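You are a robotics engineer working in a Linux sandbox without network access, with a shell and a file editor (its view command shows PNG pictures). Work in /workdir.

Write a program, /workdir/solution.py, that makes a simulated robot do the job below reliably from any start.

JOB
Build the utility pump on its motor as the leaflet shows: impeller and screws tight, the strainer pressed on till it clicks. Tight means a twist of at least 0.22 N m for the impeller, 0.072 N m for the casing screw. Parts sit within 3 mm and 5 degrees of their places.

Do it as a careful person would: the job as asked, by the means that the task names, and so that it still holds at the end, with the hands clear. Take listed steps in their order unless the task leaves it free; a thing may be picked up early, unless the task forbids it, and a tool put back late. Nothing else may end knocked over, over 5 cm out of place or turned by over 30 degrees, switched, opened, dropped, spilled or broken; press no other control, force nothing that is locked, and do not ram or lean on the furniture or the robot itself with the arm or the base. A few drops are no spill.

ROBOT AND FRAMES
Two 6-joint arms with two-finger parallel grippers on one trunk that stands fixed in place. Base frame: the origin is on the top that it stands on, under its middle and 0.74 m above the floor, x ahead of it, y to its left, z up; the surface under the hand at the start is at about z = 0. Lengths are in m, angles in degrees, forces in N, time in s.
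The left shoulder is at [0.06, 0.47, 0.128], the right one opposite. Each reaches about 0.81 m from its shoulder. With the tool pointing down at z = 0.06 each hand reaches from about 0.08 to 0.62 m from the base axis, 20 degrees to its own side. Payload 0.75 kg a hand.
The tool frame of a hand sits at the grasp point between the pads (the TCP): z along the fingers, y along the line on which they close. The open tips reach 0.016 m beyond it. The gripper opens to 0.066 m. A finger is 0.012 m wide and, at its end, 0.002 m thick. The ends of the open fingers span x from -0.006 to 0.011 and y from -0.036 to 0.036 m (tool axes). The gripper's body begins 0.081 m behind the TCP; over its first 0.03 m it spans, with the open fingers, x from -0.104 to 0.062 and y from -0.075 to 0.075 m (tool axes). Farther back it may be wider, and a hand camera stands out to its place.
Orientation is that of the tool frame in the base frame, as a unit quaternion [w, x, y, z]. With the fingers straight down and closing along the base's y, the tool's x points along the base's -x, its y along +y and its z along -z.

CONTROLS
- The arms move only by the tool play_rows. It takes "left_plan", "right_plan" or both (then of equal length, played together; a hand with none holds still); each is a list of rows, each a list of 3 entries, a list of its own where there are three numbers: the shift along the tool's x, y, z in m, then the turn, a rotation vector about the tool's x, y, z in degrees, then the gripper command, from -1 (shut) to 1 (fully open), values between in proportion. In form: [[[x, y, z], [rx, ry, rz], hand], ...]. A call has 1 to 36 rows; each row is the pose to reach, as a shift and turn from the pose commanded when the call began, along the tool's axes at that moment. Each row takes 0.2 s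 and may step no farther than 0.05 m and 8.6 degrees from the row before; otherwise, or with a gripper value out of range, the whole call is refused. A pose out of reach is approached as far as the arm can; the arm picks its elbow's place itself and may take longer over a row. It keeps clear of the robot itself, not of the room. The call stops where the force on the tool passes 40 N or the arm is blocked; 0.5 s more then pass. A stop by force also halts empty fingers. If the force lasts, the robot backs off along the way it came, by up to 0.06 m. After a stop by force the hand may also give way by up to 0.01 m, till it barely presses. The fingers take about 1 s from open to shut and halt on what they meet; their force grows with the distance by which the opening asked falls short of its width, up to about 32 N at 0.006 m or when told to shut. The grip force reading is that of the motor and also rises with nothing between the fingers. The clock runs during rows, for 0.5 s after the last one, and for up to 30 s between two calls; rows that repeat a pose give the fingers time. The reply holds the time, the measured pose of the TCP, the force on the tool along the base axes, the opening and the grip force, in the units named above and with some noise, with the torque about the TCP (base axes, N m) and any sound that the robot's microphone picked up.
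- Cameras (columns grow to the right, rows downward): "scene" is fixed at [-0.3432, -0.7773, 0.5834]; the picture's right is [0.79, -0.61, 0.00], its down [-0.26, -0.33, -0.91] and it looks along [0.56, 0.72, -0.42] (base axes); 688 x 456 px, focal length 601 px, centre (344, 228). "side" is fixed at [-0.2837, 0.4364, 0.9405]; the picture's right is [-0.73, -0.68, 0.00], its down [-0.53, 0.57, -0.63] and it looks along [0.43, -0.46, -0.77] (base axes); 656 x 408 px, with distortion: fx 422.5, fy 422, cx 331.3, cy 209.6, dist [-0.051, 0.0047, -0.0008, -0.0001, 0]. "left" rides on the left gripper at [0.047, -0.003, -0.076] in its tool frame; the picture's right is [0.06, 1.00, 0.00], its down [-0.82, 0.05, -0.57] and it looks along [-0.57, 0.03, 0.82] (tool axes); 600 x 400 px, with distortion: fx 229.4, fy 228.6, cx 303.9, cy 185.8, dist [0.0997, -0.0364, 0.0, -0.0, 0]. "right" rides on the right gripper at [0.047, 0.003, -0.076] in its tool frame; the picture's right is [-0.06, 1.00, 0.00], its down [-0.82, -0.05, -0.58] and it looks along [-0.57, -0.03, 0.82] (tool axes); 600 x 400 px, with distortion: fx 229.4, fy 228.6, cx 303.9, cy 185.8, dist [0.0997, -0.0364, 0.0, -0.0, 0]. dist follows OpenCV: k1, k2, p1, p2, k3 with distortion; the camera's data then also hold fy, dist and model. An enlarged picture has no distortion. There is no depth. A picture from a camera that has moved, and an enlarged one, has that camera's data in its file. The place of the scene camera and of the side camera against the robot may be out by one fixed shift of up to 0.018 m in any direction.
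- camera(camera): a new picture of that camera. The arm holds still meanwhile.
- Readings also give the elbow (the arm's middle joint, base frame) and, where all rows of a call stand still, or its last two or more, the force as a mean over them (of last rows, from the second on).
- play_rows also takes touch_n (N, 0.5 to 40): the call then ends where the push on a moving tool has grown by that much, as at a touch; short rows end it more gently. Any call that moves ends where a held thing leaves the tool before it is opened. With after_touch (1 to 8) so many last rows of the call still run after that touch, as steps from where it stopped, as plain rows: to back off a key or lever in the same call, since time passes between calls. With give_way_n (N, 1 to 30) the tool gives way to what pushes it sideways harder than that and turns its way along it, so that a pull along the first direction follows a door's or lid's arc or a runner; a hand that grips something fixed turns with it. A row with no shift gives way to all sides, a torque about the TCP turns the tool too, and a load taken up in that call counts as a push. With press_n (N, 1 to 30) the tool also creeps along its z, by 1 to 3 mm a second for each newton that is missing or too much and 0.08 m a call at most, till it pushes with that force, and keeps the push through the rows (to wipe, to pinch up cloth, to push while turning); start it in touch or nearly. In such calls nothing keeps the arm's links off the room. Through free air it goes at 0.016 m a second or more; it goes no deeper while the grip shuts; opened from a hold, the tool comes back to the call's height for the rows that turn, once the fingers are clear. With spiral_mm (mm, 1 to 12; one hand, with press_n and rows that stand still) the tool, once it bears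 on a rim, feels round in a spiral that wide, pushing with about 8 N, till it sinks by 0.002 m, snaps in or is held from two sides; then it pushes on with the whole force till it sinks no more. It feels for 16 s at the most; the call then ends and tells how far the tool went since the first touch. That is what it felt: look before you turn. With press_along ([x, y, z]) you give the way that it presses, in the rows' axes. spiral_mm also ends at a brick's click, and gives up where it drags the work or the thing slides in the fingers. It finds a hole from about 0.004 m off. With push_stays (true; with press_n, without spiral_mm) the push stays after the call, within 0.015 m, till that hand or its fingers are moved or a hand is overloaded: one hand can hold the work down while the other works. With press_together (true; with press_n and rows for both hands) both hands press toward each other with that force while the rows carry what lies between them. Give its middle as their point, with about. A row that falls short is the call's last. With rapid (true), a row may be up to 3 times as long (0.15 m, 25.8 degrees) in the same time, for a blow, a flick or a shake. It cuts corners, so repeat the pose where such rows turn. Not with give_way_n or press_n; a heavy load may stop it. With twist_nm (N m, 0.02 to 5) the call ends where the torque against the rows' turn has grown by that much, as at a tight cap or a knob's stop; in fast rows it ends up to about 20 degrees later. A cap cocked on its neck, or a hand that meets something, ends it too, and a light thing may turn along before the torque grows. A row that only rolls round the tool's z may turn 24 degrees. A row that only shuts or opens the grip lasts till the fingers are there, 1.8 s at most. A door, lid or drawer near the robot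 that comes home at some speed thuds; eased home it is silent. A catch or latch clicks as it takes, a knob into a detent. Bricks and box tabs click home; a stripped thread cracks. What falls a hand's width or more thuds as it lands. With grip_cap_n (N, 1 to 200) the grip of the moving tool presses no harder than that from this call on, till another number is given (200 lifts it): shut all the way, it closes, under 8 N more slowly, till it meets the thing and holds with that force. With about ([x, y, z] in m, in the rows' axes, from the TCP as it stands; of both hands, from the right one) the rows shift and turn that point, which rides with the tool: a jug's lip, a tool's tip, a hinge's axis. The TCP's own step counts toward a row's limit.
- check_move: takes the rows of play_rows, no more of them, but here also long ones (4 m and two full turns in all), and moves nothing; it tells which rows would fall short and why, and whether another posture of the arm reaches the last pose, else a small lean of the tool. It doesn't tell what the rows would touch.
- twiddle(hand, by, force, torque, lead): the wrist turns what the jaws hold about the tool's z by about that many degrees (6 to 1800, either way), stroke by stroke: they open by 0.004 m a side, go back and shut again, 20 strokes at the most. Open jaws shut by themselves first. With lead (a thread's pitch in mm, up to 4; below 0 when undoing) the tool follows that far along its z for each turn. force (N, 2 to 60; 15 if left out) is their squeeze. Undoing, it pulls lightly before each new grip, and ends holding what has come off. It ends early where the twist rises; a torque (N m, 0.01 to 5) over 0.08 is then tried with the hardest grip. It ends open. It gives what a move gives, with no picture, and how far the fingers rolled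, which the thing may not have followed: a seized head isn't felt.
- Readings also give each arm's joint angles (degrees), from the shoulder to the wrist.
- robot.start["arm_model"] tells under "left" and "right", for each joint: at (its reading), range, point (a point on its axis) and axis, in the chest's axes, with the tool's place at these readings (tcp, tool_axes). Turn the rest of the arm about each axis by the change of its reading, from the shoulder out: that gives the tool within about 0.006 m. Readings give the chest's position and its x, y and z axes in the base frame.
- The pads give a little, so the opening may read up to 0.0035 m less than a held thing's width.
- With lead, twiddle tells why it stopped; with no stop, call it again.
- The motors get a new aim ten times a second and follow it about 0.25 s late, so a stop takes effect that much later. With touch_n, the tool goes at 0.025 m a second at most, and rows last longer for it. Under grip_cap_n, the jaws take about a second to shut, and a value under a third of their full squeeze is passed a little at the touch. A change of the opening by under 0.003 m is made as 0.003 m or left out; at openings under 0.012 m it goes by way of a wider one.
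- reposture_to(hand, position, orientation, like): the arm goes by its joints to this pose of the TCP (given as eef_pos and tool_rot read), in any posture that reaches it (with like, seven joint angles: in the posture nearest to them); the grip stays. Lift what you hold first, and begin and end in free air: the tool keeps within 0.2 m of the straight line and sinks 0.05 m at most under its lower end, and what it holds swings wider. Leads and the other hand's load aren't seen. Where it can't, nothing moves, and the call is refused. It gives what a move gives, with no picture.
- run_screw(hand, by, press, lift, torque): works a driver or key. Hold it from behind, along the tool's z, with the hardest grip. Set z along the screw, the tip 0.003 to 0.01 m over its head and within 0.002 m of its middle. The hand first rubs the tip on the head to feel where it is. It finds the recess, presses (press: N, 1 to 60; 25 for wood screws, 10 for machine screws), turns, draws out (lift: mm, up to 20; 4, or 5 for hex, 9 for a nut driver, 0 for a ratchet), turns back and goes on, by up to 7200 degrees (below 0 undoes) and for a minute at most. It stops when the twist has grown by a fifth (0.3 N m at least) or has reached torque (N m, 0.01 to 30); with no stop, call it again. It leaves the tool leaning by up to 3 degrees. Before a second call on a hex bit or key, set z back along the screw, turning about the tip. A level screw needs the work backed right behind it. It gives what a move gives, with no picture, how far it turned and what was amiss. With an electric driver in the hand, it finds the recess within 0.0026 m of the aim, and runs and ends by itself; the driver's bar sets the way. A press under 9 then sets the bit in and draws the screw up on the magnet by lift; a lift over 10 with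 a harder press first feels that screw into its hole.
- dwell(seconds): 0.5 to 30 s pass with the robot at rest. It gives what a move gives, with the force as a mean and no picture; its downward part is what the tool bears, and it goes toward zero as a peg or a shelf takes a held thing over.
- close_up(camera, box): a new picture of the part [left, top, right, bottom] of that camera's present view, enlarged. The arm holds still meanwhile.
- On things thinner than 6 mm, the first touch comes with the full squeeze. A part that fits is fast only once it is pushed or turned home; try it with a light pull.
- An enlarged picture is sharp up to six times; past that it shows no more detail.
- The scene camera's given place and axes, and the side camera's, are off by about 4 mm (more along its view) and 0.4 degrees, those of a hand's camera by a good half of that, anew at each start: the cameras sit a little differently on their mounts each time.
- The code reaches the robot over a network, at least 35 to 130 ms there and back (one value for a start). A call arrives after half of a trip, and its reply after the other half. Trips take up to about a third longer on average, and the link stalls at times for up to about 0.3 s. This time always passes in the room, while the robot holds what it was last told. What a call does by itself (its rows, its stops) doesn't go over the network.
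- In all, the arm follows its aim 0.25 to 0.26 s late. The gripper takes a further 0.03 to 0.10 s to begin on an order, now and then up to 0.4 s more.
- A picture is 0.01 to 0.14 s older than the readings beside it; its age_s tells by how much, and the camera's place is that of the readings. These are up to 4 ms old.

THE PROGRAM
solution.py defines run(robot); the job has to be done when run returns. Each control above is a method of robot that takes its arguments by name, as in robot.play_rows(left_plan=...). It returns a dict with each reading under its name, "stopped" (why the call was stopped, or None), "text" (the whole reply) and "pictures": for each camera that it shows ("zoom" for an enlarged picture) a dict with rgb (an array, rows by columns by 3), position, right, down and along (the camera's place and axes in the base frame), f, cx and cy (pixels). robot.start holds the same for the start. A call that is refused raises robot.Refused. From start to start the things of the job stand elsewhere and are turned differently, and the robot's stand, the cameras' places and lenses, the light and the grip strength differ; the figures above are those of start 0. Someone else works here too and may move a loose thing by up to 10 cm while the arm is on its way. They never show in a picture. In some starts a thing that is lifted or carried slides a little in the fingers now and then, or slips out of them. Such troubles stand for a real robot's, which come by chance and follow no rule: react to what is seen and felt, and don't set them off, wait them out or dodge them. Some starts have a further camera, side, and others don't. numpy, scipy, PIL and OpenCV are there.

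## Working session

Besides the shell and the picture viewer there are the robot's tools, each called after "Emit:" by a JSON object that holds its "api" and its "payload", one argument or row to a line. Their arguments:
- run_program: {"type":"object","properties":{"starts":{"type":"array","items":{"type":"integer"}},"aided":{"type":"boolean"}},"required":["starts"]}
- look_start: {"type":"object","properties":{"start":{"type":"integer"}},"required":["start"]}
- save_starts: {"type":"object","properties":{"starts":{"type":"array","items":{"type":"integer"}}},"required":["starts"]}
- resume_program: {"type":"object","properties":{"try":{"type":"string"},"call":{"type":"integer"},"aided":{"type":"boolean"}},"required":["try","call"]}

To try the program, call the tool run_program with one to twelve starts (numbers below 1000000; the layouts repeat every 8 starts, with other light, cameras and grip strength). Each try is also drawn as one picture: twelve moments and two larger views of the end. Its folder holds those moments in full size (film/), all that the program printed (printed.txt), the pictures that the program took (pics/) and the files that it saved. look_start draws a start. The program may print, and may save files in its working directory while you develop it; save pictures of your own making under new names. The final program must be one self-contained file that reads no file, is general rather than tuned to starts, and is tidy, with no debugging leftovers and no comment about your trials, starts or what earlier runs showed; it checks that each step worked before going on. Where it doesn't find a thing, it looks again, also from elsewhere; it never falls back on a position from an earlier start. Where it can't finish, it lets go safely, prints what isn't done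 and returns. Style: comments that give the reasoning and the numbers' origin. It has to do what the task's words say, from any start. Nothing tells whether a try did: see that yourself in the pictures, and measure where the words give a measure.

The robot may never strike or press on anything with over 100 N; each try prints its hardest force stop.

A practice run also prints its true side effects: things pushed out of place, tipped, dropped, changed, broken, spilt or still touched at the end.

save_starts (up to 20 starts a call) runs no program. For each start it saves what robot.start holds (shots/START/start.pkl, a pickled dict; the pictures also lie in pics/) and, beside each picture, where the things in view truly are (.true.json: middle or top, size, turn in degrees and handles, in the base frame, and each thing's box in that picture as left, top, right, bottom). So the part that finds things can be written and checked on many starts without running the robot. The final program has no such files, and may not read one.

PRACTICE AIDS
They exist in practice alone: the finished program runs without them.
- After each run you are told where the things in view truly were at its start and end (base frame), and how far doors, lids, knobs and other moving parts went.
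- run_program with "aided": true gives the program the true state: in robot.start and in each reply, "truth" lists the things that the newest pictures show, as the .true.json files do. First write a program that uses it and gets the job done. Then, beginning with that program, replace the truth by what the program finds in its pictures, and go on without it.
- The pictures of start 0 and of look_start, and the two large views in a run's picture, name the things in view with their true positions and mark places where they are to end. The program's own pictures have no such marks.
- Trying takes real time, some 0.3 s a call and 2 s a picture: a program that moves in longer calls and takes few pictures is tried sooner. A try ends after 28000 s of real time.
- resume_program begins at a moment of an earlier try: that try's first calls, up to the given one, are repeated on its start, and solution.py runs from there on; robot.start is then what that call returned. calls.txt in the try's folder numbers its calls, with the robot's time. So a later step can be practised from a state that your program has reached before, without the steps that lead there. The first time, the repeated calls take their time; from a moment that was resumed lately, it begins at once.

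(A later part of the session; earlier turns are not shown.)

```bash
cd /workdir && cat src/c_arm.py
```

```text
from b_vision import *  # BUILD-DROP


class Trouble(Exception):
    """A step has not worked, in a way that the caller may be able to put right."""


# ---------------------------------------------------------------------------------------
# Kinematics and calibration
# ---------------------------------------------------------------------------------------

LIVE = [0, 1, 3, 4, 5, 6]  # an arm lists seven joints, but the third has no range
OPENING = 66 * MM
RUN_UP = np.radians([0.9, 1.3, 0.9, 0.7, 1.1, 1.0])  # a little over each joint's friction band
GIVE = np.radians([0.75, 0.185, 0.185, 1.5, 1.5, 1.5])  # per N m, from pushing on the motor
TIPS = 16 * MM  # how far the finger tips reach beyond the TCP


def hand_pose(position, heading, lean=0.0):
    """Fingers down, leaning forward toward `heading`, which is the way the camera looks."""
    down = np.diag([-1.0, 1.0, -1.0]) @ spin([0, -np.radians(lean), 0])
    return pose(turn_z(heading)[:3, :3] @ down, position)


class Chain:
    """An arm's kinematics, from the robot's own model. Joint angles are in radians."""

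    def __init__(self, start, name):
        model = start["arm_model"][name]
        chest = pose(np.array(start["chest axes"]).T, start["chest position"])
        self.rest = np.radians(model["at"])[LIVE]
        self.limits = np.radians(model["range"])[LIVE]
        self.points = carry(chest, np.array(model["point"])[LIVE])
        self.axes = unit(np.array(model["axis"])[LIVE] @ chest[:3, :3].T)
        axes = Rotation.from_matrix(np.array(model["tool_axes"]).T).as_matrix()
        self.tool = chest @ pose(axes, model["tcp"])
        self.shoulder = self.points[1]

    def walk(self, joints):
        """The tool's pose, and how each joint moves it along and about its own axes."""
        frame, points, axes = np.eye(4), [], []
        for point, axis, angle in zip(self.points, self.axes, joints - self.rest):
            points.append(carry(frame, point))
            axes.append(frame[:3, :3] @ axis)
            turn = spin(axis * angle)
            frame = frame @ pose(turn, point - turn @ point)
        frame = frame @ self.tool
        sweeps = np.cross(axes, frame[:3, 3] - np.array(points))
        return frame, np.vstack([(sweeps @ frame[:3, :3]).T, (axes @ frame[:3, :3]).T])

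    def forward(self, joints):
        return self.walk(joints)[0]

    def solve(self, goal, joints=None):
        """Joint angles for a pose, near the given ones or else elbow up; None if too far."""
        if joints is None:
            swung = bearing(goal[:3, 3] - self.shoulder) - bearing(self.tool[:3, 3] - self.shoulder)
            joints = self.rest + np.radians([wrap(swung) * self.axes[0, 2], 0, 0, 0, 0, 0])
            frame, moves = self.walk(joints)
            joints[5] += np.radians(bearing(goal[:3, 0] @ frame[:3, :3])) * moves[5, 5]
            joints[5] = wrap(joints[5], 2 * np.pi)
        for _ in range(20):
            frame, moves = self.walk(joints)
            miss = gap(frame, goal)
            if np.abs(miss).max() < 1e-6:
                return joints
            step = np.linalg.solve(moves.T @ moves + 1e-6 * np.eye(6), moves.T @ miss)
            joints = joints + step * min(1, 0.4 / np.abs(step).max())
        return None

    def room(self, joints):
        """Degrees left to the nearest joint limit. The elbow is straight at 11 degrees,
        where the arm loses a direction, so 28 counts as its limit."""
        if joints is None:
            return -180.0
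        left = np.degrees(np.r_[joints - self.limits[:, 0], self.limits[:, 1] - joints])
        return float(min(left.min(), np.degrees(joints[2]) - 28))


class Calibration:
    """A Kalman filter for what the readings leave out.

    Each arm has 18 errors: its base (6), its joints' zeros (6) and its camera's mount (6).
    The last four values are the motor's place and turn. The motor is fixed and upright, so
    every picture of it is a measurement, and both arms come to share one frame.
    """

    def __init__(self):
        # The spreads are those that the robot's description gives for these errors.
        arm = np.r_[[4 * MM] * 3, np.radians([0.5] * 3), np.radians([1, 1.5, 1.5, 3, 3, 4]),
                    2 * MM, 2 * MM, 4 * MM, np.radians([0.3] * 3)]
        self.values = np.zeros(40)
        self.doubt = np.diag(np.r_[arm, arm, 1.0, 1.0, 1e-6, 1.0] ** 2)

    def motor(self, values=None):
        x, y, z, turn = (self.values if values is None else values)[36:]
        return pose(spin(UP * turn), (x, y, z))

    def place_motor(self, place):
        self.values[36:] = *place[:3, 3], np.radians(bearing(place[:3, 0]))
        self.doubt[36:], self.doubt[:, 36:] = 0, 0
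        self.doubt[36:, 36:] = np.diag([0.02, 0.02, 1e-6, 0.1]) ** 2

    def loosen(self, first, degrees):
        """Lets an arm's joint zeros drift, as they do with posture and load."""
        joints = np.arange(first + 6, first + 12)
        self.doubt[joints, joints] += np.radians(degrees) ** 2

    def update(self, predict, seen, first, floor):
        """Takes in a fit that `predict(values)` should have foreseen, unless it is so far
        off that it must be a false one. `floor` is the error that no fit gets below."""
        noise = np.linalg.inv(seen.weight) + np.diag(floor ** 2)
        values = self.values
        for _ in range(3):
            foreseen = predict(values)
            slopes = np.zeros((6, 40))
            for index in (*range(first, first + 18), 36, 37, 39):
                slopes[:, index] = gap(foreseen, predict(values + 1e-5 * np.eye(40)[index])) / 1e-5
            surprise = gap(foreseen, seen.place) + slopes @ (values - self.values)
            scatter = np.linalg.inv(slopes @ self.doubt @ slopes.T + noise)
            gain = self.doubt @ slopes.T @ scatter
            values = self.values + gain @ surprise
        log("calibration", first, "surprise %.1f" % (surprise @ scatter @ surprise), surprise[:3] / MM, np.degrees(surprise[3:]))  # BUILD-DROP
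        if surprise @ scatter @ surprise > 60:
            return False
        self.values, self.doubt = values, self.doubt - gain @ slopes @ self.doubt
        return True


# ---------------------------------------------------------------------------------------
# An arm with its hand and camera
# ---------------------------------------------------------------------------------------

def finger_shape(opening):
    """The edges of both fingers near their tips, as triangulated from the hand cameras."""
    edges = np.array([[(8.8, 0, 16), (-0.8, -0.15, 15.7)],
                      [(-1.6, 0, 14.7), (-19.6, 5.0, -33.6)],
                      [(8.7, 1.9, 15), (13.5, 14.05, -10.6)]]) + (0, opening / MM / 2, 0)
    return Shape(lines=np.r_[edges, edges * (1, -1, 1)])


# What a finger hides from its own camera (mm, y from the pad), drawn a little too large.
FINGER_COVER = np.array([(9, 0, 16), (-1, 0, 16), (-27, 7, -55), (-60, 20, -90), (-60, 200, -90),
                         (15.5, 200, -20), (15.5, 18.5, -20), (9, 2, 16)])


class Arm:
    """Poses given to an arm are true ones; it turns them into what its readings would be."""

    def __init__(self, robot, name, calibration):
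        self.robot, self.name, self.calibration = robot, name, calibration
        self.first = 0 if name == "left" else 18
        self.chain = Chain(robot.start, name)
        self.lens = robot.start["pictures"][name]
        self.given_mount = inverse(self.chain.tool) @ Picture(self.lens).frame
        self.grip = 1.0
        self.note(robot.start)
        # The robot doesn't tell where it aims, so that is kept here, in joint angles, along
        # with how far the aim has to lead a joint against its sag and friction.
        self.aim = self.joints.copy()
        self.lead = np.zeros(6)

    # ----- where it is

    def note(self, reply):
        self.reply = reply
        w, x, y, z = reply[self.name + "_tool_rot"]
        read = pose(Rotation.from_quat([x, y, z, w]).as_matrix(), reply[self.name + "_eef_pos"])
        listed = np.radians(reply[self.name + "_joint angles"])[LIVE]
        solved = self.chain.solve(read, listed)  # finer than the listed 0.1 degrees
        self.joints = listed if solved is None else solved
        self.opening = reply[self.name + "_grip_width"]
        self.force = np.array(reply.get(self.name + "_mean force", reply[self.name + "_ft_force"]))
        self.torque = np.array(reply[self.name + "_torque"])

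    def errors(self, values=None):
        own = (self.calibration.values if values is None else values)[self.first:self.first + 18]
        base = nudge(shift(*self.chain.shoulder), own[:6]) @ shift(*-self.chain.shoulder)
        return base, own[6:12], nudge(self.given_mount, own[12:])

    def tool_at(self, joints, values=None):
        base, zeros, _ = self.errors(values)
        return base @ self.chain.forward(joints + zeros)

    def camera_at(self, joints, values=None):
        return self.tool_at(joints, values) @ self.errors(values)[2]

    @property
    def tool(self):
        return self.tool_at(self.joints)

    @property
    def mount(self):
        return self.errors()[2]

    def joints_for(self, goal, near=None):
        base, zeros, _ = self.errors()
        solved = self.chain.solve(inverse(base) @ goal, None if near is None else near + zeros)
        return None if solved is None else solved - zeros

    def room(self, goal):
        return self.chain.room(self.joints_for(goal))

    def within_reach(self, goal):
        """A waypoint, drawn in toward the shoulder as far as the arm needs."""
        inward = unit((self.chain.shoulder - goal[:3, 3]) * (1, 1, 0))
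        for drawn in np.arange(0, 0.2, 0.02):
            if self.room(shift(*inward * drawn) @ goal) > 1:
                return shift(*inward * drawn) @ goal
        return goal

    # ----- moving

    def rows(self, aims, grip):
        start = self.chain.forward(self.aim)
        steps = [gap(start, self.chain.forward(aim)) for aim in aims]
        return [[step[:3].tolist(), np.degrees(step[3:]).tolist(), grip] for step in steps]

    def play(self, aims, grip=None, **options):
        """Runs through a list of aims, with more rows put in wherever a step is too long."""
        self.grip = self.grip if grip is None else float(np.clip(grip, -1, 1))
        path, last = [], self.aim
        for aim in aims:
            step = gap(self.chain.forward(last), self.chain.forward(aim))
            most = 23.5 if np.allclose(aim[:5], last[:5]) else 7.8  # a pure roll may be faster
            count = int(max(np.linalg.norm(step[:3]) / 0.042, np.degrees(np.linalg.norm(step[3:])) / most)) + 1
            path += [last + (aim - last) * (i + 1) / count for i in range(count)]
            last = aim
        for first in range(0, len(path), 36):
            piece = path[first:first + 36]
            self.note(self.robot.play_rows(**{self.name + "_plan": self.rows(piece, self.grip)}, **options))
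            self.aim = piece[-1]
            if self.reply["stopped"] or np.abs(self.aim - self.joints).max() > np.radians(8):
                log("STOPPED", self.reply["stopped"], np.degrees(self.aim - self.joints), remarks(self.reply))  # BUILD-DROP
                # After a stop, or a pose that it could not reach, the robot aims where it is.
                self.aim = self.joints.copy()
                return False
        return True

    def would_reach(self, path):
        """Asks the robot whether it would meet itself, or its mast, along a path."""
        picked = path[::-1][::len(path) // 36 + 1][::-1]
        try:
            reply = self.robot.check_move(**{self.name + "_plan": self.rows([q + self.lead for q in picked], self.grip)})
        except self.robot.Refused:
            return False
        return "fall short" not in reply["text"]

    def line(self, goal, start=None):
        """Joint angles along the straight way to a pose, or None if that leaves the reach."""
        start = self.aim - self.lead if start is None else start
        end = self.joints_for(goal)
        if self.chain.room(end) < 0:
            return None
        origin, path = self.tool_at(start)[:3, 3], []
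        count = int(max(np.linalg.norm(goal[:3, 3] - origin) / 0.036,
                        np.degrees(np.linalg.norm(gap(self.tool_at(start), goal)[3:])) / 7)) + 1
        for share in np.arange(1, count + 1) / count:
            between = start + (end - start) * share
            here = pose(self.tool_at(between)[:3, :3], origin + (goal[:3, 3] - origin) * share)
            path.append(self.joints_for(here, between))
            if self.chain.room(path[-1]) < min(-4, self.chain.room(start) - 2):
                return None
        return path

    def go(self, *goals, grip=None):
        """Goes straight from pose to pose, to within some millimetres."""
        path = [self.aim - self.lead]
        for goal in goals:
            leg = self.line(goal, path[-1])
            if leg is None:
                raise Trouble(f"the {self.name} arm can't reach {goal[:3, 3].round(2)}")
            if np.abs(leg[-1] - path[-1]).max() > 1e-3 or len(path) == 1:
                path += leg
        if not self.play([joints + self.lead for joints in path[1:] + path[-1:]], grip):
            raise Trouble(f"the {self.name} arm was stopped on its way")

    def sinking(self, joints):
        """The joints' change that lowers the tool by one metre, to first order."""
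        frame, moves = self.chain.walk(joints + self.errors()[1])
        return np.linalg.solve(moves, np.r_[-frame[2, :3], 0, 0, 0])

    def land(self, goal, point=(0, 0, 0), within=0.5 * MM, tries=6):
        """Brings a point of the hand over its place in `goal` despite the joints' friction.

        Friction holds each joint up to 0.6 degrees short of its aim, but alike each time
        if it comes from the same side. So the hand comes in from above, the way it will go
        on, and does so again with the aim moved by what it missed. Gives the sideways miss.
        """
        joints = self.joints_for(goal)
        if self.chain.room(joints) < 0:
            raise Trouble(f"the {self.name} arm can't reach {goal[:3, 3].round(2)}")
        run_up = self.sinking(joints) * 12 * MM
        run_up = np.where(run_up < np.radians(-0.1), -1, 1) * np.maximum(np.abs(run_up), RUN_UP)
        # The robot re-solves its joints only for a change of about 1 mm; a roll forces it to.
        roll = np.radians([0, 0, 0, 0, 0, 3])
        for attempt in range(tries):
            aim = joints + self.lead
            if not self.play([aim - run_up * a - roll * b for a, b in
                              ((1, 1), (1, 1), (0.35, 0.75), (0.17, 0.5), (0.06, 0.25), (0, 0))]):
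                raise Trouble(f"the {self.name} arm was stopped on its way")
            miss = carry(self.tool, point) - carry(goal, point)
            turn = np.degrees(np.linalg.norm(gap(goal, self.tool)[3:]))
            log("  land", miss / MM, "%.2f" % turn, np.degrees(self.lead))  # BUILD-DROP
            if np.hypot(*miss[:2]) < within * (1 + 0.15 * attempt) and abs(miss[2]) < 1.5 * MM and turn < 0.7:
                break
            self.lead = self.lead + (joints - self.joints) * (1.0 if np.linalg.norm(miss) > 1.5 * MM else 0.6)
        return np.hypot(*miss[:2])

    def sink(self, depth, pace=2.5 * MM, **options):
        """Moves the aim straight down (or up) from where it is."""
        count = int(abs(depth) / pace) + 1
        aims = [self.aim]
        for _ in range(count):
            aims.append(aims[-1] + self.sinking(aims[-1] - self.lead) * depth / count)
        return self.play(aims[1:], **options)

    def sink_to(self, height, point=(0, 0, 0), within=0.6 * MM, **options):
        """Lowers a point of the hand to a height, in free air. The last bit is read first."""
        for short in (1.2 * MM, 0, 0):
            left = carry(self.tool, point)[2] - height
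            if left > within + short:
                self.sink(left - short, 5 * MM, **options)

    def rise(self, height):
        """Goes straight up. The first few millimetres only take up the joints' friction."""
        self.sink(-height - 4 * MM, 12 * MM)

    def strain(self, joints, force):
        """How far the aim has to lead the joints for the finger tips to push down so hard."""
        frame, moves = self.chain.walk(joints + self.errors()[1])
        down = -frame[2, :3] * force
        return GIVE * (moves.T @ np.r_[down, np.cross((0, 0, TIPS), down)])

    def push(self, depth, force, seconds=1.0):
        """Pushes down with a force, and follows by up to `depth` if the work gives way."""
        steps = self.sinking(self.joints) * depth
        goal = self.rest + steps + self.strain(self.joints, force)
        count = round(seconds / 0.2)
        return self.play([self.aim + (goal - self.aim) * min(1, (i + 1) / count) for i in range(count + 2)])

    def anchor(self):
        """Sets the robot's aim to a known one, after it has moved that by itself. In free air."""
        self.aim = self.joints.copy()
        place = self.chain.forward(self.aim)
        x, y, z, w = Rotation.from_matrix(place[:3, :3]).as_quat()
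        self.note(self.robot.reposture_to(hand=self.name, position=place[:3, 3].tolist(), orientation=[w, x, y, z],
                                          like=list(self.reply[self.name + "_joint angles"])))
        self.lead = np.zeros(6)

    def open_to(self, opening, **options):
        self.play([self.aim] * 2, 2 * opening / OPENING - 1, **options)

    # ----- looking

    def view(self, target, distance, heading, lean=0.0, tilt=12.0):
        """The hand's pose from which the camera sees a point past the finger tips. It is
        `tilt` degrees from the camera's axis toward the tool's; the tips are at 8."""
        result = hand_pose((0, 0, 0), heading, lean)
        sight = result[:3, :3] @ self.mount[:3, :3] @ spin([np.radians(tilt), 0, 0])[:, 2]
        result[:3, 3] = target - sight * distance - result[:3, :3] @ self.mount[:3, 3]
        return result

    def snap(self, target=None, size=None):
        """An enlarged picture that takes in `size` metres round a point, or the whole view."""
        height, width = np.shape(self.lens["rgb"])[:2]
        box = [0, 0, width, height]
        if target is not None:
            here = carry(inverse(self.camera_at(self.joints)), target)
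            flat = here[:2] / max(here[2], 0.02)
            k1, k2 = self.lens.get("dist", (0, 0))[:2]
            bent = flat * (1 + k1 * min(flat @ flat, 2) + k2 * min(flat @ flat, 2) ** 2)
            half = np.array([1.5, 1]) * np.clip(self.lens["f"] * size / 2 / max(here[2], 0.02), height / 12, height / 2)
            middle = np.clip((self.lens["cx"], self.lens["cy"]) + self.lens["f"] * bent, half, (width, height) - half)
            box = np.rint(np.r_[middle - half, middle + half]).astype(int).tolist()
        picture = Picture(self.robot.close_up(camera=self.name, box=box)["pictures"]["zoom"])
        picture.joints = self.chain.solve(picture.frame @ inverse(self.given_mount), self.joints)
        self.joints = picture.joints
        picture.frame = self.camera_at(picture.joints)
        self.mask_fingers(picture)
        keep_picture(self, picture)  # BUILD-DROP
        return picture

    def mask_fingers(self, picture):
        picture.masked[:] = 0
        for side in (1, -1):
            corners = (FINGER_COVER * MM + (0, self.opening / 2, 0)) * (1, side, 1)
            pixels = picture.pixel(carry(inverse(self.mount), corners))
            cv2.fillPoly(picture.masked, [np.rint(pixels).astype(np.int32)], 1)
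        margin = 2 * int(2 + picture.f / 200) + 1
        picture.masked = cv2.dilate(picture.masked, np.ones((margin, margin), np.uint8))
```

```bash
cd /workdir && cat src/d_parts.py src/e_find.py src/f_cell.py src/g_hands.py
```

```text
from c_arm import *  # BUILD-DROP


# ---------------------------------------------------------------------------------------
# The parts, in mm. Their sizes were measured by fitting these shapes to close pictures
# taken from several sides. Each frame has its origin in the middle of the part's foot.
# ---------------------------------------------------------------------------------------

def round_shape(circles, tubes=(), sides=()):
    """A shape about one axis, from (z, radius), (inner, outer, bottom, top) and (radius, bottom, top)."""
    return Shape(tubes=[(0, 0, *row) for row in tubes], circles=[(0, 0, *row) for row in circles],
                 sides=[(0, 0, *row) for row in sides])


def block_shape(length, width, top):
    corners = [(length / 2 * a, width / 2 * b) for a, b in ((1, 1), (-1, 1), (-1, -1), (1, -1))]
    rims = [((*corners[i - 1], z), (*corners[i], z)) for i in range(4) for z in (0, top)]
    return Shape(boxes=[(-length / 2, length / 2, -width / 2, width / 2, 0, top)],
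                 lines=rims + [((*corner, 0), (*corner, top)) for corner in corners])


# The motor's origin is on top of its flange, with x toward the back ear. The ears aren't
# evenly spaced, so the casing fits in one way only.
FLANGE_HEIGHT = 100 * MM
EARS = [polar(60, degrees)[:2] for degrees in (0, 125, -125)]
SHAFT_TOP = 27.5 * MM
MOTOR_EARS = Shape(tubes=[(*ear, 0, 7.1, -14, 0) for ear in EARS] + [(0, 0, 0, 54.5, -14.2, 0)],
                   circles=[(*ear, z, r) for ear in EARS for z, r in ((-0.1, 7.1), (-0.6, 2.7))],
                   sides=[(*ear, 7.1, -14, 0) for ear in EARS])
MOTOR = MOTOR_EARS + round_shape(
    [(0, 54.45), (-14.2, 54.45), (8.95, 39.35), (8.95, 41.4), (27.5, 3), (1.9, 15.35), (1.9, 12.05)],
    [(39.35, 43.5, 0, 6), (39.35, 41.4, 0, 8.95), (0, 4, 0, 27.5), (12.05, 15.35, 0, 1.9)],
    [(4, 1, 20), (54.45, -14.2, 0)])


class Part:
    """A loose part. `outline` is what shows from straight above, at height `top`. `face`
    is a ring (radius, z) on the part whose colour, against the bench's, `tint` must accept."""

    def __init__(self, name, shape, radius, top, outline, face, tint, rests=0.0, turns=(0,), bulk=None, height=None):
        self.name, self.shape, self.outline, self.tint, self.turns = name, shape, outline, tint, turns
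        self.radius, self.top, self.rests = radius * MM, top * MM, rests * MM
        self.bulk, self.height = (bulk or radius) * MM, (height or top) * MM
        self.face = np.array([polar(face[0], degrees, face[1]) for degrees in range(0, 360, 10)]) * MM
        self.around = np.array([polar(radius * 1.2 + 12, degrees, -rests) for degrees in range(0, 360, 10)]) * MM

    def contrast(self, picture, place):
        """How much brighter, redder and yellower than the bench it is, in log units."""
        own, bench = picture.colour(place, self.face), picture.colour(place, self.around)
        if own is None or bench is None:
            return None
        red, green, blue = own - bench
        return green, red - green, green - blue

    def looks_right(self, picture, place):
        contrast = self.contrast(picture, place)
        return contrast is not None and self.tint(*contrast)


def rings(*radii):
    return round_shape([(0, radius) for radius in radii])


def vanes(z):
    """The top edges of the impeller's eight vanes, from their bearings at six radii."""
    radii = (10.2, 13.25, 16.3, 19.35, 22.4, 26.5)
    edges = ((12.2, 19.6, 27.7, 36.2, 44.9, 56.7), (-6.8, 5.0, 15.9, 26.3, 36.5, 49.9))
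    return Shape(lines=[[polar(radii[i], edge[i] + turn, z) for i in (piece, piece + 1)]
                        for turn in range(0, 360, 45) for edge in edges for piece in range(5)])


SEAT = Part("seal seat", round_shape([(10, 10.83), (10, 5.33), (9.2, 4.5), (0.3, 11)],
                                     [(4.5, 11, 0, 9.2), (5.33, 10.83, 0, 10)], [(11, 1, 9)]),
            11, 10, rings(11, 5), (8, 10), lambda bright, red, yellow: bright > 0.1 and abs(red) < 0.2)
SEAL = Part("shaft seal", round_shape([(11, 9.39), (11, 5.22), (10.2, 4.38), (0.3, 9.5)],
                                      [(4.38, 9.5, 0, 10.2), (5.22, 9.39, 0, 11)], [(9.5, 1, 10)]),
            9.5, 11, rings(9.5), (7.3, 11), lambda bright, red, yellow: bright < -0.3 and abs(red) < 0.25)
IMPELLER = Part("impeller", vanes(10.85) + round_shape([(0, 28), (1.75, 28), (11.25, 7.5), (11.25, 4.3)],
                                                       [(0, 28, 0, 1.75), (4.3, 7.5, 0, 11.7), (22, 23, 0, 8)]),
                28, 10.85, vanes(0), (17, 6), lambda bright, red, yellow: yellow > 0.05 and red < 0.25,
                turns=range(0, 45, 5), height=12)
GASKET = Part("gasket", round_shape([(z, r) for z in (0, 3.6) for r in (43.4, 49)], [(43.4, 49, 0, 3.6)]),
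              49, 3, rings(43.4, 49), (46.2, 3), lambda bright, red, yellow: red > 0.3, rests=14)
# The two rails that the gasket lies on, in the gasket's frame.
RAILS = Shape(lines=[((-54.6, y, 0), (54.6, y, 0)) for y in (-29.7, -22, 22, 29.7)])
CASING_EARS = Shape(tubes=[(*ear, 0, 7.4, 0, 35.2) for ear in EARS] + [(0, 0, 0, 50, 0, 35.6)],
                    circles=[(*ear, z, r) for ear in EARS for z, r in ((35.2, 7.4), (35.2, 2.84), (0, 7.4))],
                    sides=[(*ear, 7.4, 0, 35.2) for ear in EARS])
OUTLET = Shape(tubes=[(*polar(r, -55)[:2], 0, 14, 6, 33) for r in (52, 62, 72)])
CASING = Part("casing", CASING_EARS + OUTLET + round_shape(
    [(35.3, 50), (0, 50), (49.5, 13.9), (49.5, 18.8), (35.7, 18.8)], [(13.9, 18.8, 35.6, 49.5)],
    [(50, 0, 35.6), (18.8, 35.6, 49.5)]),
    50, 35.6, rings(50), (35, 35.6), lambda bright, red, yellow: bright < -0.3 and abs(red) < 0.25,
    bulk=80, height=50)
STRAINER = Part("strainer", round_shape([(0, 26), (24, 25.1), (22.5, 26), (7, 26)],
                                        [(0, 26, 0, 22.5), (0, 25.1, 0, 24)], [(26, 0, 22.5)]),
                26, 24, rings(25.5), (15, 24), lambda bright, red, yellow: abs(red) < 0.15 and abs(yellow) < 0.15)
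SCREW_LENGTH = 49 * MM
SCREW = round_shape([(45, 4.5), (48, 4.5), (49, 3.4), (0.3, 2.4)], [(0, 2.5, 0, 45), (0, 4.5, 45, 48), (0, 3.4, 48, 49)],
                    [(2.5, 1, 45), (4.5, 45, 48)])
HOLDER_HOLES = [shift(x * MM, 0, 4 * MM) for x in (-40, 0, 40)]
HOLDER = Part("screw holder", block_shape(125, 40, 24) + Shape(circles=[(x, 0, 24, 3) for x in (-40, 0, 40)]),
              62, 24, block_shape(125, 40, 0.01), (14, 24), lambda bright, red, yellow: abs(red) < 0.2,
              turns=range(0, 180, 5))
DRIVER = Part("driver", round_shape([(96, 17)]), 17, 96, rings(17), (8, 100),
              lambda bright, red, yellow: yellow > 0.45, bulk=32, height=106)
MOTOR_TOP = Part("motor", MOTOR, 54.5, 4, rings(54.5, 40.4), (28, 0), lambda *_: True, rests=100)
from d_parts import *  # BUILD-DROP


# ---------------------------------------------------------------------------------------
# Finding things on the bench
# ---------------------------------------------------------------------------------------

BENCH_LOW, BENCH_HIGH = (-0.22, -0.62), (0.56, 0.62)  # a little more than the arms reach


def candidates(overhead, part, keep=3):
    """Where a picture, turned to look straight down, has the part's outline and colour."""
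    eye, height = overhead.frame[:3, 3], part.rests + part.top
    guesses = [inverse(overhead.frame) @ shift(*eye[:2], height) @ turn_z(turn) for turn in part.turns]
    found = []
    for value, guess, ray in slide_search(overhead, part.outline, guesses, np.inf, keep=12):
        place = pose(guess[:3, :3], ray * (eye[2] - height)) @ shift(z=-part.top)
        if value > 0.12 and part.looks_right(overhead, place):
            place = overhead.frame @ place
            if all(np.linalg.norm(place[:3, 3] - other[:3, 3]) > part.radius for _, other in found):
                found.append((value, place))
    return found[:keep]
from e_find import *  # BUILD-DROP


# ---------------------------------------------------------------------------------------
# The work place: what is where, and how to get about in it
# ---------------------------------------------------------------------------------------

def hand_points(opening):
    """Points on the hand's hull in the tool's frame. The body is the box that the robot's
    description gives; the fingers are (z, least x, most x, y beyond the pad)."""
    points = [(x, side * (opening / MM / 2 + y), z) for side in (1, -1)
              for z, low, high, out in ((16, -1, 9, 2), (-10, -11, 14, 14), (-30, -19, 17, 38), (-55, -25, 20, 42))
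              for x in (low, high) for y in (0, out)]
    points += [(x, y, z) for x in (-104, -62, -20, 20, 62) for y in (-75, -38, 0, 38, 75) for z in (-81, -130)]
    return np.array(points) * MM


class Cell:
    def __init__(self, robot):
        self.robot = robot
        self.calibration = Calibration()
        self.arms = [Arm(robot, name, self.calibration) for name in ("left", "right")]
        self.homes = {arm.name: arm.tool for arm in self.arms}
        self.places = {}  # part: its pose on the bench, as last seen
        self.built = []  # (shape, its pose in the motor's frame)
        self.loads = {}  # arm's name: (part, its pose in the tool's frame)
        self.built_top = SHAFT_TOP

    @property
    def motor(self):
        return self.calibration.motor()

    # ----- getting about

    def obstacles(self, without=()):
        """What stands on the bench, as upright cylinders (x, y, radius, top)."""
        rows = []
        if MOTOR_TOP in self.places and MOTOR_TOP not in without:
            # The motor with what is built on it, the jig's blocks, and its plate.
            rows += [(*self.motor[:2, 3], radius, top) for radius, top in
                     ((0.07, FLANGE_HEIGHT + self.built_top), (0.09, 0.055), (0.125, 0.014))]
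        for part, place in self.places.items():
            if part is HOLDER and part not in without:
                rows += [(*(place @ hole)[:2, 3], 0.028, 0.056) for hole in HOLDER_HOLES]
            elif part not in (MOTOR_TOP, *without):
                rows.append((*place[:2, 3], part.bulk, part.rests + part.height))
        return np.reshape(rows, (-1, 4))

    def clearance(self, arm, poses, opening=None, without=()):
        """The least distance from the hand and its load to anything on the bench."""
        points = hand_points(arm.opening if opening is None else opening)
        if arm.name in self.loads:
            part, held = self.loads[arm.name]
            points = np.r_[points, carry(held, [polar(part.bulk, degrees) for degrees in range(0, 360, 30)])]
        points = np.concatenate([carry(place, points) for place in poses])
        rows = self.obstacles(without)
        beside = np.linalg.norm(points[:, None, :2] - rows[:, :2], axis=2) - rows[:, 2]
        return float(np.min(np.maximum(beside, points[:, 2:] - rows[:, 3]), initial=1.0))

    def route(self, arm, goal, without=()):
        """The lowest way to a pose, straight or up, across and down, that keeps 15 mm from
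        everything (or as much as its ends do) and on which the robot doesn't meet itself."""
        start = arm.tool
        ends = [min(self.clearance(arm, [end], without=without) - 2 * MM, 15 * MM) for end in (start, goal)]

        def lifted(end, height):
            return arm.within_reach(shift(z=max(0, height - end[2, 3])) @ end)

        ways = [([goal], [max(ends)])]
        for height in np.arange(min(start[2, 3], goal[2, 3]) + 0.02, 0.33, 0.025):
            ways.append(([lifted(start, height), lifted(goal, height), goal], [ends[0], 15 * MM, ends[1]]))
        # The mast stands at the origin, so a detour ahead of it may be the only way.
        for ahead in (0.16, 0.24):
            corner = arm.within_reach(pose(goal[:3, :3], (ahead, (start[1, 3] + goal[1, 3]) / 2, 0.24)))
            ways.append(([lifted(start, 0.24), corner, lifted(goal, 0.24), goal],
                         [ends[0], 15 * MM, 15 * MM, ends[1]]))
        asked = 0
        for corners, needs in ways:
            path = [arm.joints]
            for corner, needed in zip(corners, needs):
                leg = arm.line(corner, path[-1])
                if leg is None or (len(leg) > 1 and self.clearance(
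                        arm, [arm.tool_at(joints) for joints in leg], without=without) < needed):
                    break
                path += leg
            else:
                # Low ways that differ by a little would all meet the robot alike.
                asked += 1
                if (asked == 1 or asked % 3 == 0 or len(corners) > 3) and arm.would_reach(path[1:]):
                    return corners
        return None

    def travel(self, arm, goals, grip=None, without=()):
        """Goes to the first of several poses that can be reached, and tells which it was."""
        for index, goal in enumerate(goals):
            if arm.room(goal) < 2 or self.clearance(arm, [goal], without=without) < 5 * MM:
                continue
            way = self.route(arm, goal, without)
            if way:
                arm.go(*way, grip=grip)
                return index
        raise Trouble(f"the {arm.name} arm finds no clear way")

    def outward(self, arm, point):
        """The heading from an arm's shoulder to a point, at which its wrist isn't rolled."""
        return bearing(point - arm.chain.shoulder)

    # ----- calibrating

    def read_fingers(self, arm):
        """Measures how the camera sits on the hand from where the finger tips show."""
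        picture = arm.snap(carry(arm.tool, (0, 0, 5 * MM)), 0.065)
        picture.masked[:] = 0
        shape = finger_shape(arm.opening)
        seen = spot(picture, shape, inverse(arm.mount), 8 * MM, (4 * MM,) * 3 + (0.3,) * 3,
                    scales=np.arange(0.9, 1.11, 0.02), level=False)
        show(picture, [(shape, seen.place)], "fingers %.2f" % seen.score)  # BUILD-DROP
        floor = np.r_[[0.3 * MM] * 3, np.radians([1.0] * 3)]
        return seen.score > 0.55 and self.calibration.update(
            lambda values: inverse(arm.errors(values)[2]), seen, arm.first, floor)

    def screens(self, arm, picture):
        """What may hide the motor in a picture: the parts on it, and the hand's load."""
        hiders = [(shape, self.motor @ place) for shape, place in self.built]
        if arm.name in self.loads:
            part, held = self.loads[arm.name]
            hiders.append((part.shape, arm.tool_at(picture.joints) @ held))
        return [(shape, inverse(picture.frame) @ place) for shape, place in hiders]

    def read_motor(self, arm, reach=8 * MM, drift=0.05, picture=None):
        """Takes a picture of the motor and corrects the calibration by it."""
        picture = picture or arm.snap(self.motor[:3, 3], 0.125)
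        screens = self.screens(arm, picture)
        rough = reach > 10 * MM
        seen = spot(picture, MOTOR, inverse(picture.frame) @ self.motor, reach,
                    (0.02,) * 3 + (5, 5, 8) if rough else (0.004,) * 3 + (1, 1, 1.5),
                    (-8, -4, 0, 4, 8) if rough else (0,),
                    np.arange(0.92, 1.09, 0.02) if rough else (0.99, 1, 1.01), screens, level=False)
        show(picture, [(MOTOR, seen.place, screens)], "motor %.2f %d" % (seen.score, seen.count))  # BUILD-DROP
        if seen.score < 0.4 or seen.count < 100:
            return False
        self.calibration.loosen(arm.first, drift)
        good = self.calibration.update(
            lambda values: inverse(arm.camera_at(picture.joints, values)) @ self.calibration.motor(values),
            seen, arm.first, np.r_[[0.15 * MM] * 3, np.radians([0.35, 0.35, 0.15])])
        picture.frame = arm.camera_at(picture.joints)
        return good

    def motor_turn(self, picture, place):
        """Turns a fit of the motor's rings until its ears lie on edges."""
        field = cv2.GaussianBlur(picture.edge_field(1.2), (0, 0), 1.5)
        sums = []
        for turn in range(0, 360, 2):
            _, pixels, normals, _ = picture.outline(MOTOR_EARS, place @ turn_z(turn), 3)
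            columns, rows = np.rint(pixels).astype(int).T
            doubled = np.c_[normals[:, 0] ** 2 - normals[:, 1] ** 2, 2 * normals.prod(1)]
            sums.append(np.sum(field[rows, columns] * doubled) / (len(pixels) + 20))
        return place @ turn_z(2 * np.argmax(sums))

    def find_motor(self, arm):
        """Looks along the middle of the bench until the motor shows with all its ears."""
        rings_only = round_shape([(0, 54.45), (8.95, 39.35), (8.95, 41.4), (1.9, 15.35), (1.9, 12.05)])
        for x, y in ((0.16, 0.05), (0.24, 0.1), (0.14, -0.06), (0.14, 0.18), (0.28, -0.04)):
            target = np.array([x, y, FLANGE_HEIGHT])
            heading = self.outward(arm, target)
            self.travel(arm, [arm.view(target, 0.29, heading, 0, 18)])
            for _, rough in candidates(arm.snap().overhead(1 * MM, BENCH_LOW, BENCH_HIGH), MOTOR_TOP, 2):
                if np.linalg.norm(rough[:3, 3] - target) > 0.2:
                    continue
                self.travel(arm, [arm.view(rough[:3, 3], far, heading, 0, 20) for far in (0.29, 0.27)])
                picture = arm.snap(rough[:3, 3], 0.17)
                wide = (0.02,) * 3 + (5, 5, 0.1)
                seen = spot(picture, rings_only, inverse(picture.frame) @ rough, 0.04, wide,
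                            scales=np.arange(0.92, 1.09, 0.02), level=False)
                seen = fit(picture, MOTOR, self.motor_turn(picture, seen.place), wide[:5] + (3,))
                show(picture, [(MOTOR, seen.place)], "find motor %.2f" % seen.score)  # BUILD-DROP
                if seen.score > 0.45:
                    self.calibration.place_motor(picture.frame @ seen.place)
                    self.calibration.values[38] = FLANGE_HEIGHT
                    self.places[MOTOR_TOP] = self.motor
                    if self.read_motor(arm, 0.03, picture=picture):
                        return
        raise Trouble("the motor is nowhere to be seen")

    def calibrate(self, arm):
        """Views the motor from postures unlike enough to tell the joints' errors apart."""
        good = 0
        for distance, turn, lean in ((0.26, 0, 0), (0.24, -60, 0), (0.2, -30, 20), (0.24, 0, 30), (0.2, 30, 20),
                                     (0.24, 60, 0), (0.18, 0, 5), (0.24, 30, 0), (0.24, -30, 0), (0.28, 0, 15)):
            middle = self.motor[:3, 3]
            heading = self.outward(arm, middle) + turn
            try:
                self.travel(arm, [arm.view(middle, distance, heading, lean + more, 17) for more in (0, 10, 20)])
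            except Trouble:
                continue
            good += self.read_motor(arm, 0.03 if good < 3 else 0.012)
            if good == 7:
                break
        log(arm.name, "errors", self.calibration.values[arm.first:arm.first + 18] * np.r_[[1e3] * 3, [57.3] * 9, [1e3] * 3, [57.3] * 3], "motor", self.calibration.values[36:] * [1e3, 1e3, 1e3, 57.3])  # BUILD-DROP
        if good < 4:
            raise Trouble(f"the {arm.name} hand's camera can't make out the motor")
from f_cell import *  # BUILD-DROP


# ---------------------------------------------------------------------------------------
# Taking and placing
# ---------------------------------------------------------------------------------------

PAD = np.array([3.5, 0, 12]) * MM  # the middle of the pads' last 8 mm, in the tool's frame
TIP_CORNERS = np.array([(8.8, 0, 16), (-0.8, 0, 15.7)]) * MM
HEADINGS = sorted(range(-135, 136, 15), key=abs)


def grip_pose(point, heading, lean, pad=PAD):
    """The hand with its pads on the upright line through a point, and its tips at its height."""
    result = hand_pose((0, 0, 0), heading, lean)
    result[:3, 3] = point - np.r_[carry(result, pad)[:2], carry(result, TIP_CORNERS)[:, 2].min()]
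    return result


def upright(place):
    return shift(*place[:3, 3]) @ turn_z(bearing(place[:3, 0]))


class Hands(Cell):
    def locate(self, arm, shape, guess, size, reach=10 * MM, spread=(0.005, 0.005, 0.003, 0.5, 0.5, 0.1),
               turns=(0,), screens=(), picture=None, middle=0.0):
        """Fits a shape near its guessed pose in a close picture; the fit's place is in the world."""
        picture = picture or arm.snap(carry(guess, (0, 0, middle)), size)
        screens = [(hider, inverse(picture.frame) @ place) for hider, place in screens]
        seen = spot(picture, shape, inverse(picture.frame) @ guess, reach, spread, turns, (0.98, 1, 1.02), screens)
        show(picture, [(shape, seen.place, screens)], "%.2f %d" % (seen.score, seen.count))  # BUILD-DROP
        seen.place, seen.picture = picture.frame @ seen.place, picture
        log("  locate %.2f %d" % (seen.score, seen.count), gap(guess, seen.place)[:3] / MM, np.degrees(gap(guess, seen.place)[3:]))  # BUILD-DROP
        return seen
```

```bash
cd /workdir && cat dev/exp.py dev/sess.py dev/kept.py dev/ss.py dev/dbg.py dev/sheet.py; python3 dev/ss.py 026 286 314 3 0.7
```

```text
import sys; sys.path[:0]=['/workdir/src','/workdir/dev']
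from g_hands import *
from sess import *
NAMES={SEAT:'seal seat',SEAL:'shaft seal',IMPELLER:'impeller',GASKET:'casing gasket',CASING:'volute casing',STRAINER:'inlet strainer',DRIVER:'stubby screwdriver'}
HELD=(0.002,0.001,0.002,2,2,.1)
def tr(robot,part): 
    return [(np.round(p*1000),y,t) for p,y,t in truth(robot,NAMES[part] if part in NAMES else part)]
def take(c,a,part,tips=0.003,pad=PAD,lean=0,off=lambda place,h:np.zeros(3),headings=HEADINGS,width=None,cap=200,shut=0):
    robot=c.robot
    for rep in range(3):
        place=c.places[part]; P=place[:3,3]; out=c.outward(a,P)
        a.grip=min(1,2*((2*part.radius if width is None else width)+0.024)/OPENING-1)
        gs=[grip_pose(P+UP*tips+off(place,out+h),out+h,lean,pad) for h in headings]
        k=c.travel(a,[shift(z=0.04)@g for g in gs],without=(part,)); h=out+headings[k]
        size=2.4*part.radius+0.025
        turns=[t-bearing(place[:3,0]) for t in part.turns] if len(part.turns)>1 else (0,)
        seen=c.locate(a,part.shape,place,size,0.02,(0.005,0.005,0.003,.5,.5,4),turns); P=seen.place[:3,3]; log(P*1000)
        if seen.score>0.3: break
        robot.camera(camera='side'); P,yaw,_=truth(robot,NAMES[part])[0]; c.places[part]=shift(P[0]-0.008,P[1],part.rests)@turn_z(yaw+90)
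    g=grip_pose(P+UP*tips+off(seen.place,h),h,lean,pad)
    a.land(shift(z=part.height-tips+0.004)@g,within=0.001)
    seen=c.locate(a,part.shape,upright(seen.place),size-0.01,spread=(0.005,0.005,0.003,.5,.5,2)); P=seen.place[:3,3]; log(P*1000)
    g=grip_pose(P+UP*tips+off(seen.place,h),h,lean,pad)
    a.sink_to(g[2,3]); log('at grasp',gap(g,a.tool)[:3]*1000,a.force)
    a.open_to(shut,grip_cap_n=cap); log('shut',a.opening,a.reply[a.name+'_gripper_force'],gap(g,a.tool)[:3]*1000,a.force)
    held=inverse(a.tool)@upright(seen.place); held[1,3]=(inverse(g)@seen.place)[1,3]
    a.rise(0.03)
    seen=c.locate(a,part.shape,a.tool@held,size-0.012,0.004,HELD[:5]+(3,)); held=inverse(a.tool)@seen.place; log('held',held[:3,3]*1000,held[:3,2])
    c.loads[a.name]=(part,held); del c.places[part]
    return held
def rel(c,a,held):
    T=inverse(c.motor)@a.tool@held; return np.r_[T[:3,3]*1000,np.degrees(T[:2,2]),bearing(T[:3,0])]
def over(c,a,held,z,heading,lean=0):
    T=hand_pose((0,0,0),heading,lean); T[:3,:3]=swing((T@held)[:3,2],UP)@T[:3,:3]
    T[:3,3]=c.motor[:3,3]+UP*z-carry(T,held[:3,3]); return T
def see_on_motor(c,a,part,z,size=0.08):
    seen=c.locate(a,part.shape,c.motor@shift(z=z),size,0.006,(0.003,0.003,0.005,4,4,4),part.turns)
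    T=inverse(c.motor)@seen.place; log('on motor',T[:3,3]*1000,np.degrees(T[:2,2]),'%.1f'%bearing(T[:3,0]),tr(c.robot,part)); return seen
def roll(a,to,pace=23,grip=None,**kw):
    d=np.radians(to)-a.aim[5]; n=int(abs(np.degrees(d))/pace)+1; e=np.eye(6)[5]
    return a.play([a.aim+e*d*(i+1)/n for i in range(n)],grip,**kw)
def twist(a): return float(-a.torque@a.tool[:3,2])
def over2(c,a,held,z,heading,lean=0,yaw=None):
    T=over(c,a,held,z,heading,lean)
    if yaw is not None:
        P=T@held; T=c.motor@shift(z=z)@turn_z(yaw)@inverse(held)
    return T
def push_down(c,a,axis,floor,most=30,point=np.array([0,0,TIPS]),step=5,least=10):
    """axis: hand pose at which `point` is at height floor"""
    force=0; last=99
    def lean_on(force,ahead,seconds=0.6):
        z=max(carry(a.tool,point)[2]-ahead,floor); q=a.joints_for(shift(z=z-floor)@axis); goal=q+a.lead+a.strain(q,force); n=round(seconds/0.2)
        a.play([a.aim+(goal-a.aim)*min(1,(i+1)/n) for i in range(n+2)]); log('push',force,(carry(a.tool,point)-carry(axis,point))*1000,a.force,a.torque)
    for i in range(20):
        lean_on(force,0.006); z=carry(a.tool,point)[2]
        if last-z<0.0025:
            if z<floor+0.001 and force>=least or force>=most: break
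            force+=step
        last=z
    lean_on(-3,0)
import sys; sys.path[:0]=['/workdir/src','/workdir/dev']
import pickle,os,glob,importlib,copyreg
from a_log import *
import d_parts
def _part(n): return getattr(d_parts,n)
def _red(p): return _part,([k for k,v in vars(d_parts).items() if v is p][0],)
copyreg.pickle(d_parts.Part,_red)
def save(c,tag,**extra):
    r=c.robot; c.robot=None
    for a in c.arms: a.robot=None
    pickle.dump((c,STATE['n'],extra),open('ck_%s.pkl'%tag,'wb')); log('CHECKPOINT',tag,'call',STATE['n']); print('checkpoint',tag,'call',STATE['n'])
    c.robot=r
    for a in c.arms: a.robot=r
def restore(robot,run,tag,cls=None):
    c,n,extra=pickle.load(open(glob.glob('/workdir/runs/%s*/ck_%s.pkl'%(run,tag))[0],'rb')); STATE['n']=n
    if cls: c.__class__=cls
    c.robot=robot
    for a in c.arms: a.robot=robot
    return c
def truth(robot,name):
    import numpy as np
    return [(np.array(t['centre']),t['yaw'],t['tilt']) for t in robot.truth if t['name']==name]
from dbg import *
from f_cell import *
def load(path):
    d=pickle.load(open(path,'rb')); rgb=cv2.imdecode(d['png'],1); F=d['frame']
    p=Picture(dict(rgb=rgb,f=d['f'],cx=d['centre'][0]+.5,cy=d['centre'][1]+.5,position=F[:3,3],right=F[:3,0],down=F[:3,1],along=F[:3,2]))
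    p.masked=np.unpackbits(d['masked'])[:rgb.shape[0]*rgb.shape[1]].reshape(rgb.shape[:2]); p.joints=d['joints']; p.d=d; p.number=int(path[-8:-4]); return p
def kp(run,n): return load(glob.glob('/workdir/runs/%s*/kept/%04d.pkl'%(run,n))[0])
class FakeRobot:
    def __init__(s,n): s.start=pickle.load(open('/workdir/shots/%d/start.pkl'%n,'rb'))
import sys,glob,cv2; sys.path[:0]=['/workdir/dev']
from sheet import sheet
# ss.py run first last [cols] [scale]
run=glob.glob('/workdir/runs/%s*'%sys.argv[1])[0]; a,b=int(sys.argv[2]),int(sys.argv[3])
fs=[f for f in sorted(glob.glob(run+'/seen/*.jpg')) if a<=int(f.split('/')[-1][:4])<=b]
cols=int(sys.argv[4]) if len(sys.argv)>4 else 3; sc=float(sys.argv[5]) if len(sys.argv)>5 else 1
print(len(fs)); sheet([cv2.imread(f)[...,::-1] for f in fs[:24]],'/workdir/v/a.png',cols,sc)
import sys; sys.path[:0]=['/workdir/src','/workdir/dev']
import numpy as np, cv2, pickle, json, glob, time
from sheet import sheet
np.set_printoptions(precision=2,suppress=True,linewidth=200)
def draw(pic,items,scale=1,gamma=0.7,flip=False):
    im=(255*(pic.rgb/255.)**gamma).astype(np.uint8)
    im[pic.masked>0]=im[pic.masked>0]//2+np.array([0,0,60],np.uint8)
    if scale!=1: im=cv2.resize(im,None,fx=scale,fy=scale,interpolation=cv2.INTER_CUBIC)
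    im=np.ascontiguousarray(im)
    for it in items:
        shape,place=it[:2]; screens=it[2] if len(it)>2 else ()
        pts,px,n,num=pic.outline(shape,place,5,screens)
        if not len(px): continue
        off,cl=pic.across(px,n,2,1.0)
        for p,o,c in zip(px,off,cl):
            col=(0,255,0) if abs(o)<1 and c>0.4 else (255,0,0)
            u,v=np.rint((p+0.5)*scale-0.5).astype(int)
            im[max(v-(scale>1),0):v+1,max(u-(scale>1),0):u+1]=col
            if scale==1: im[v:v+2,u:u+2]=col
    return im[::-1,::-1] if flip else im
def load_pic(path):
    d=json.load(open(path.replace('.png','.json'))); d['rgb']=cv2.imread(path)[...,::-1].copy(); return d
import numpy as np, cv2
def sheet(ims,path,cols=4,scale=1.0,labels=None):
    h=max(i.shape[0] for i in ims); w=max(i.shape[1] for i in ims)
    rows=(len(ims)+cols-1)//cols
    W=np.zeros((h*rows,w*cols,3),np.uint8)
    for k,im in enumerate(ims):
        im=np.ascontiguousarray(im).copy()
        if im.ndim==2: im=np.dstack([im]*3)
        if labels: cv2.putText(im,str(labels[k]),(5,int(18/scale)),0,0.6/scale,(255,0,255),2)
        W[(k//cols)*h:(k//cols)*h+im.shape[0],(k%cols)*w:(k%cols)*w+im.shape[1]]=im
    if scale!=1: W=cv2.resize(W,None,fx=scale,fy=scale,interpolation=cv2.INTER_AREA)
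    cv2.imwrite(path,W[...,::-1])
9
```

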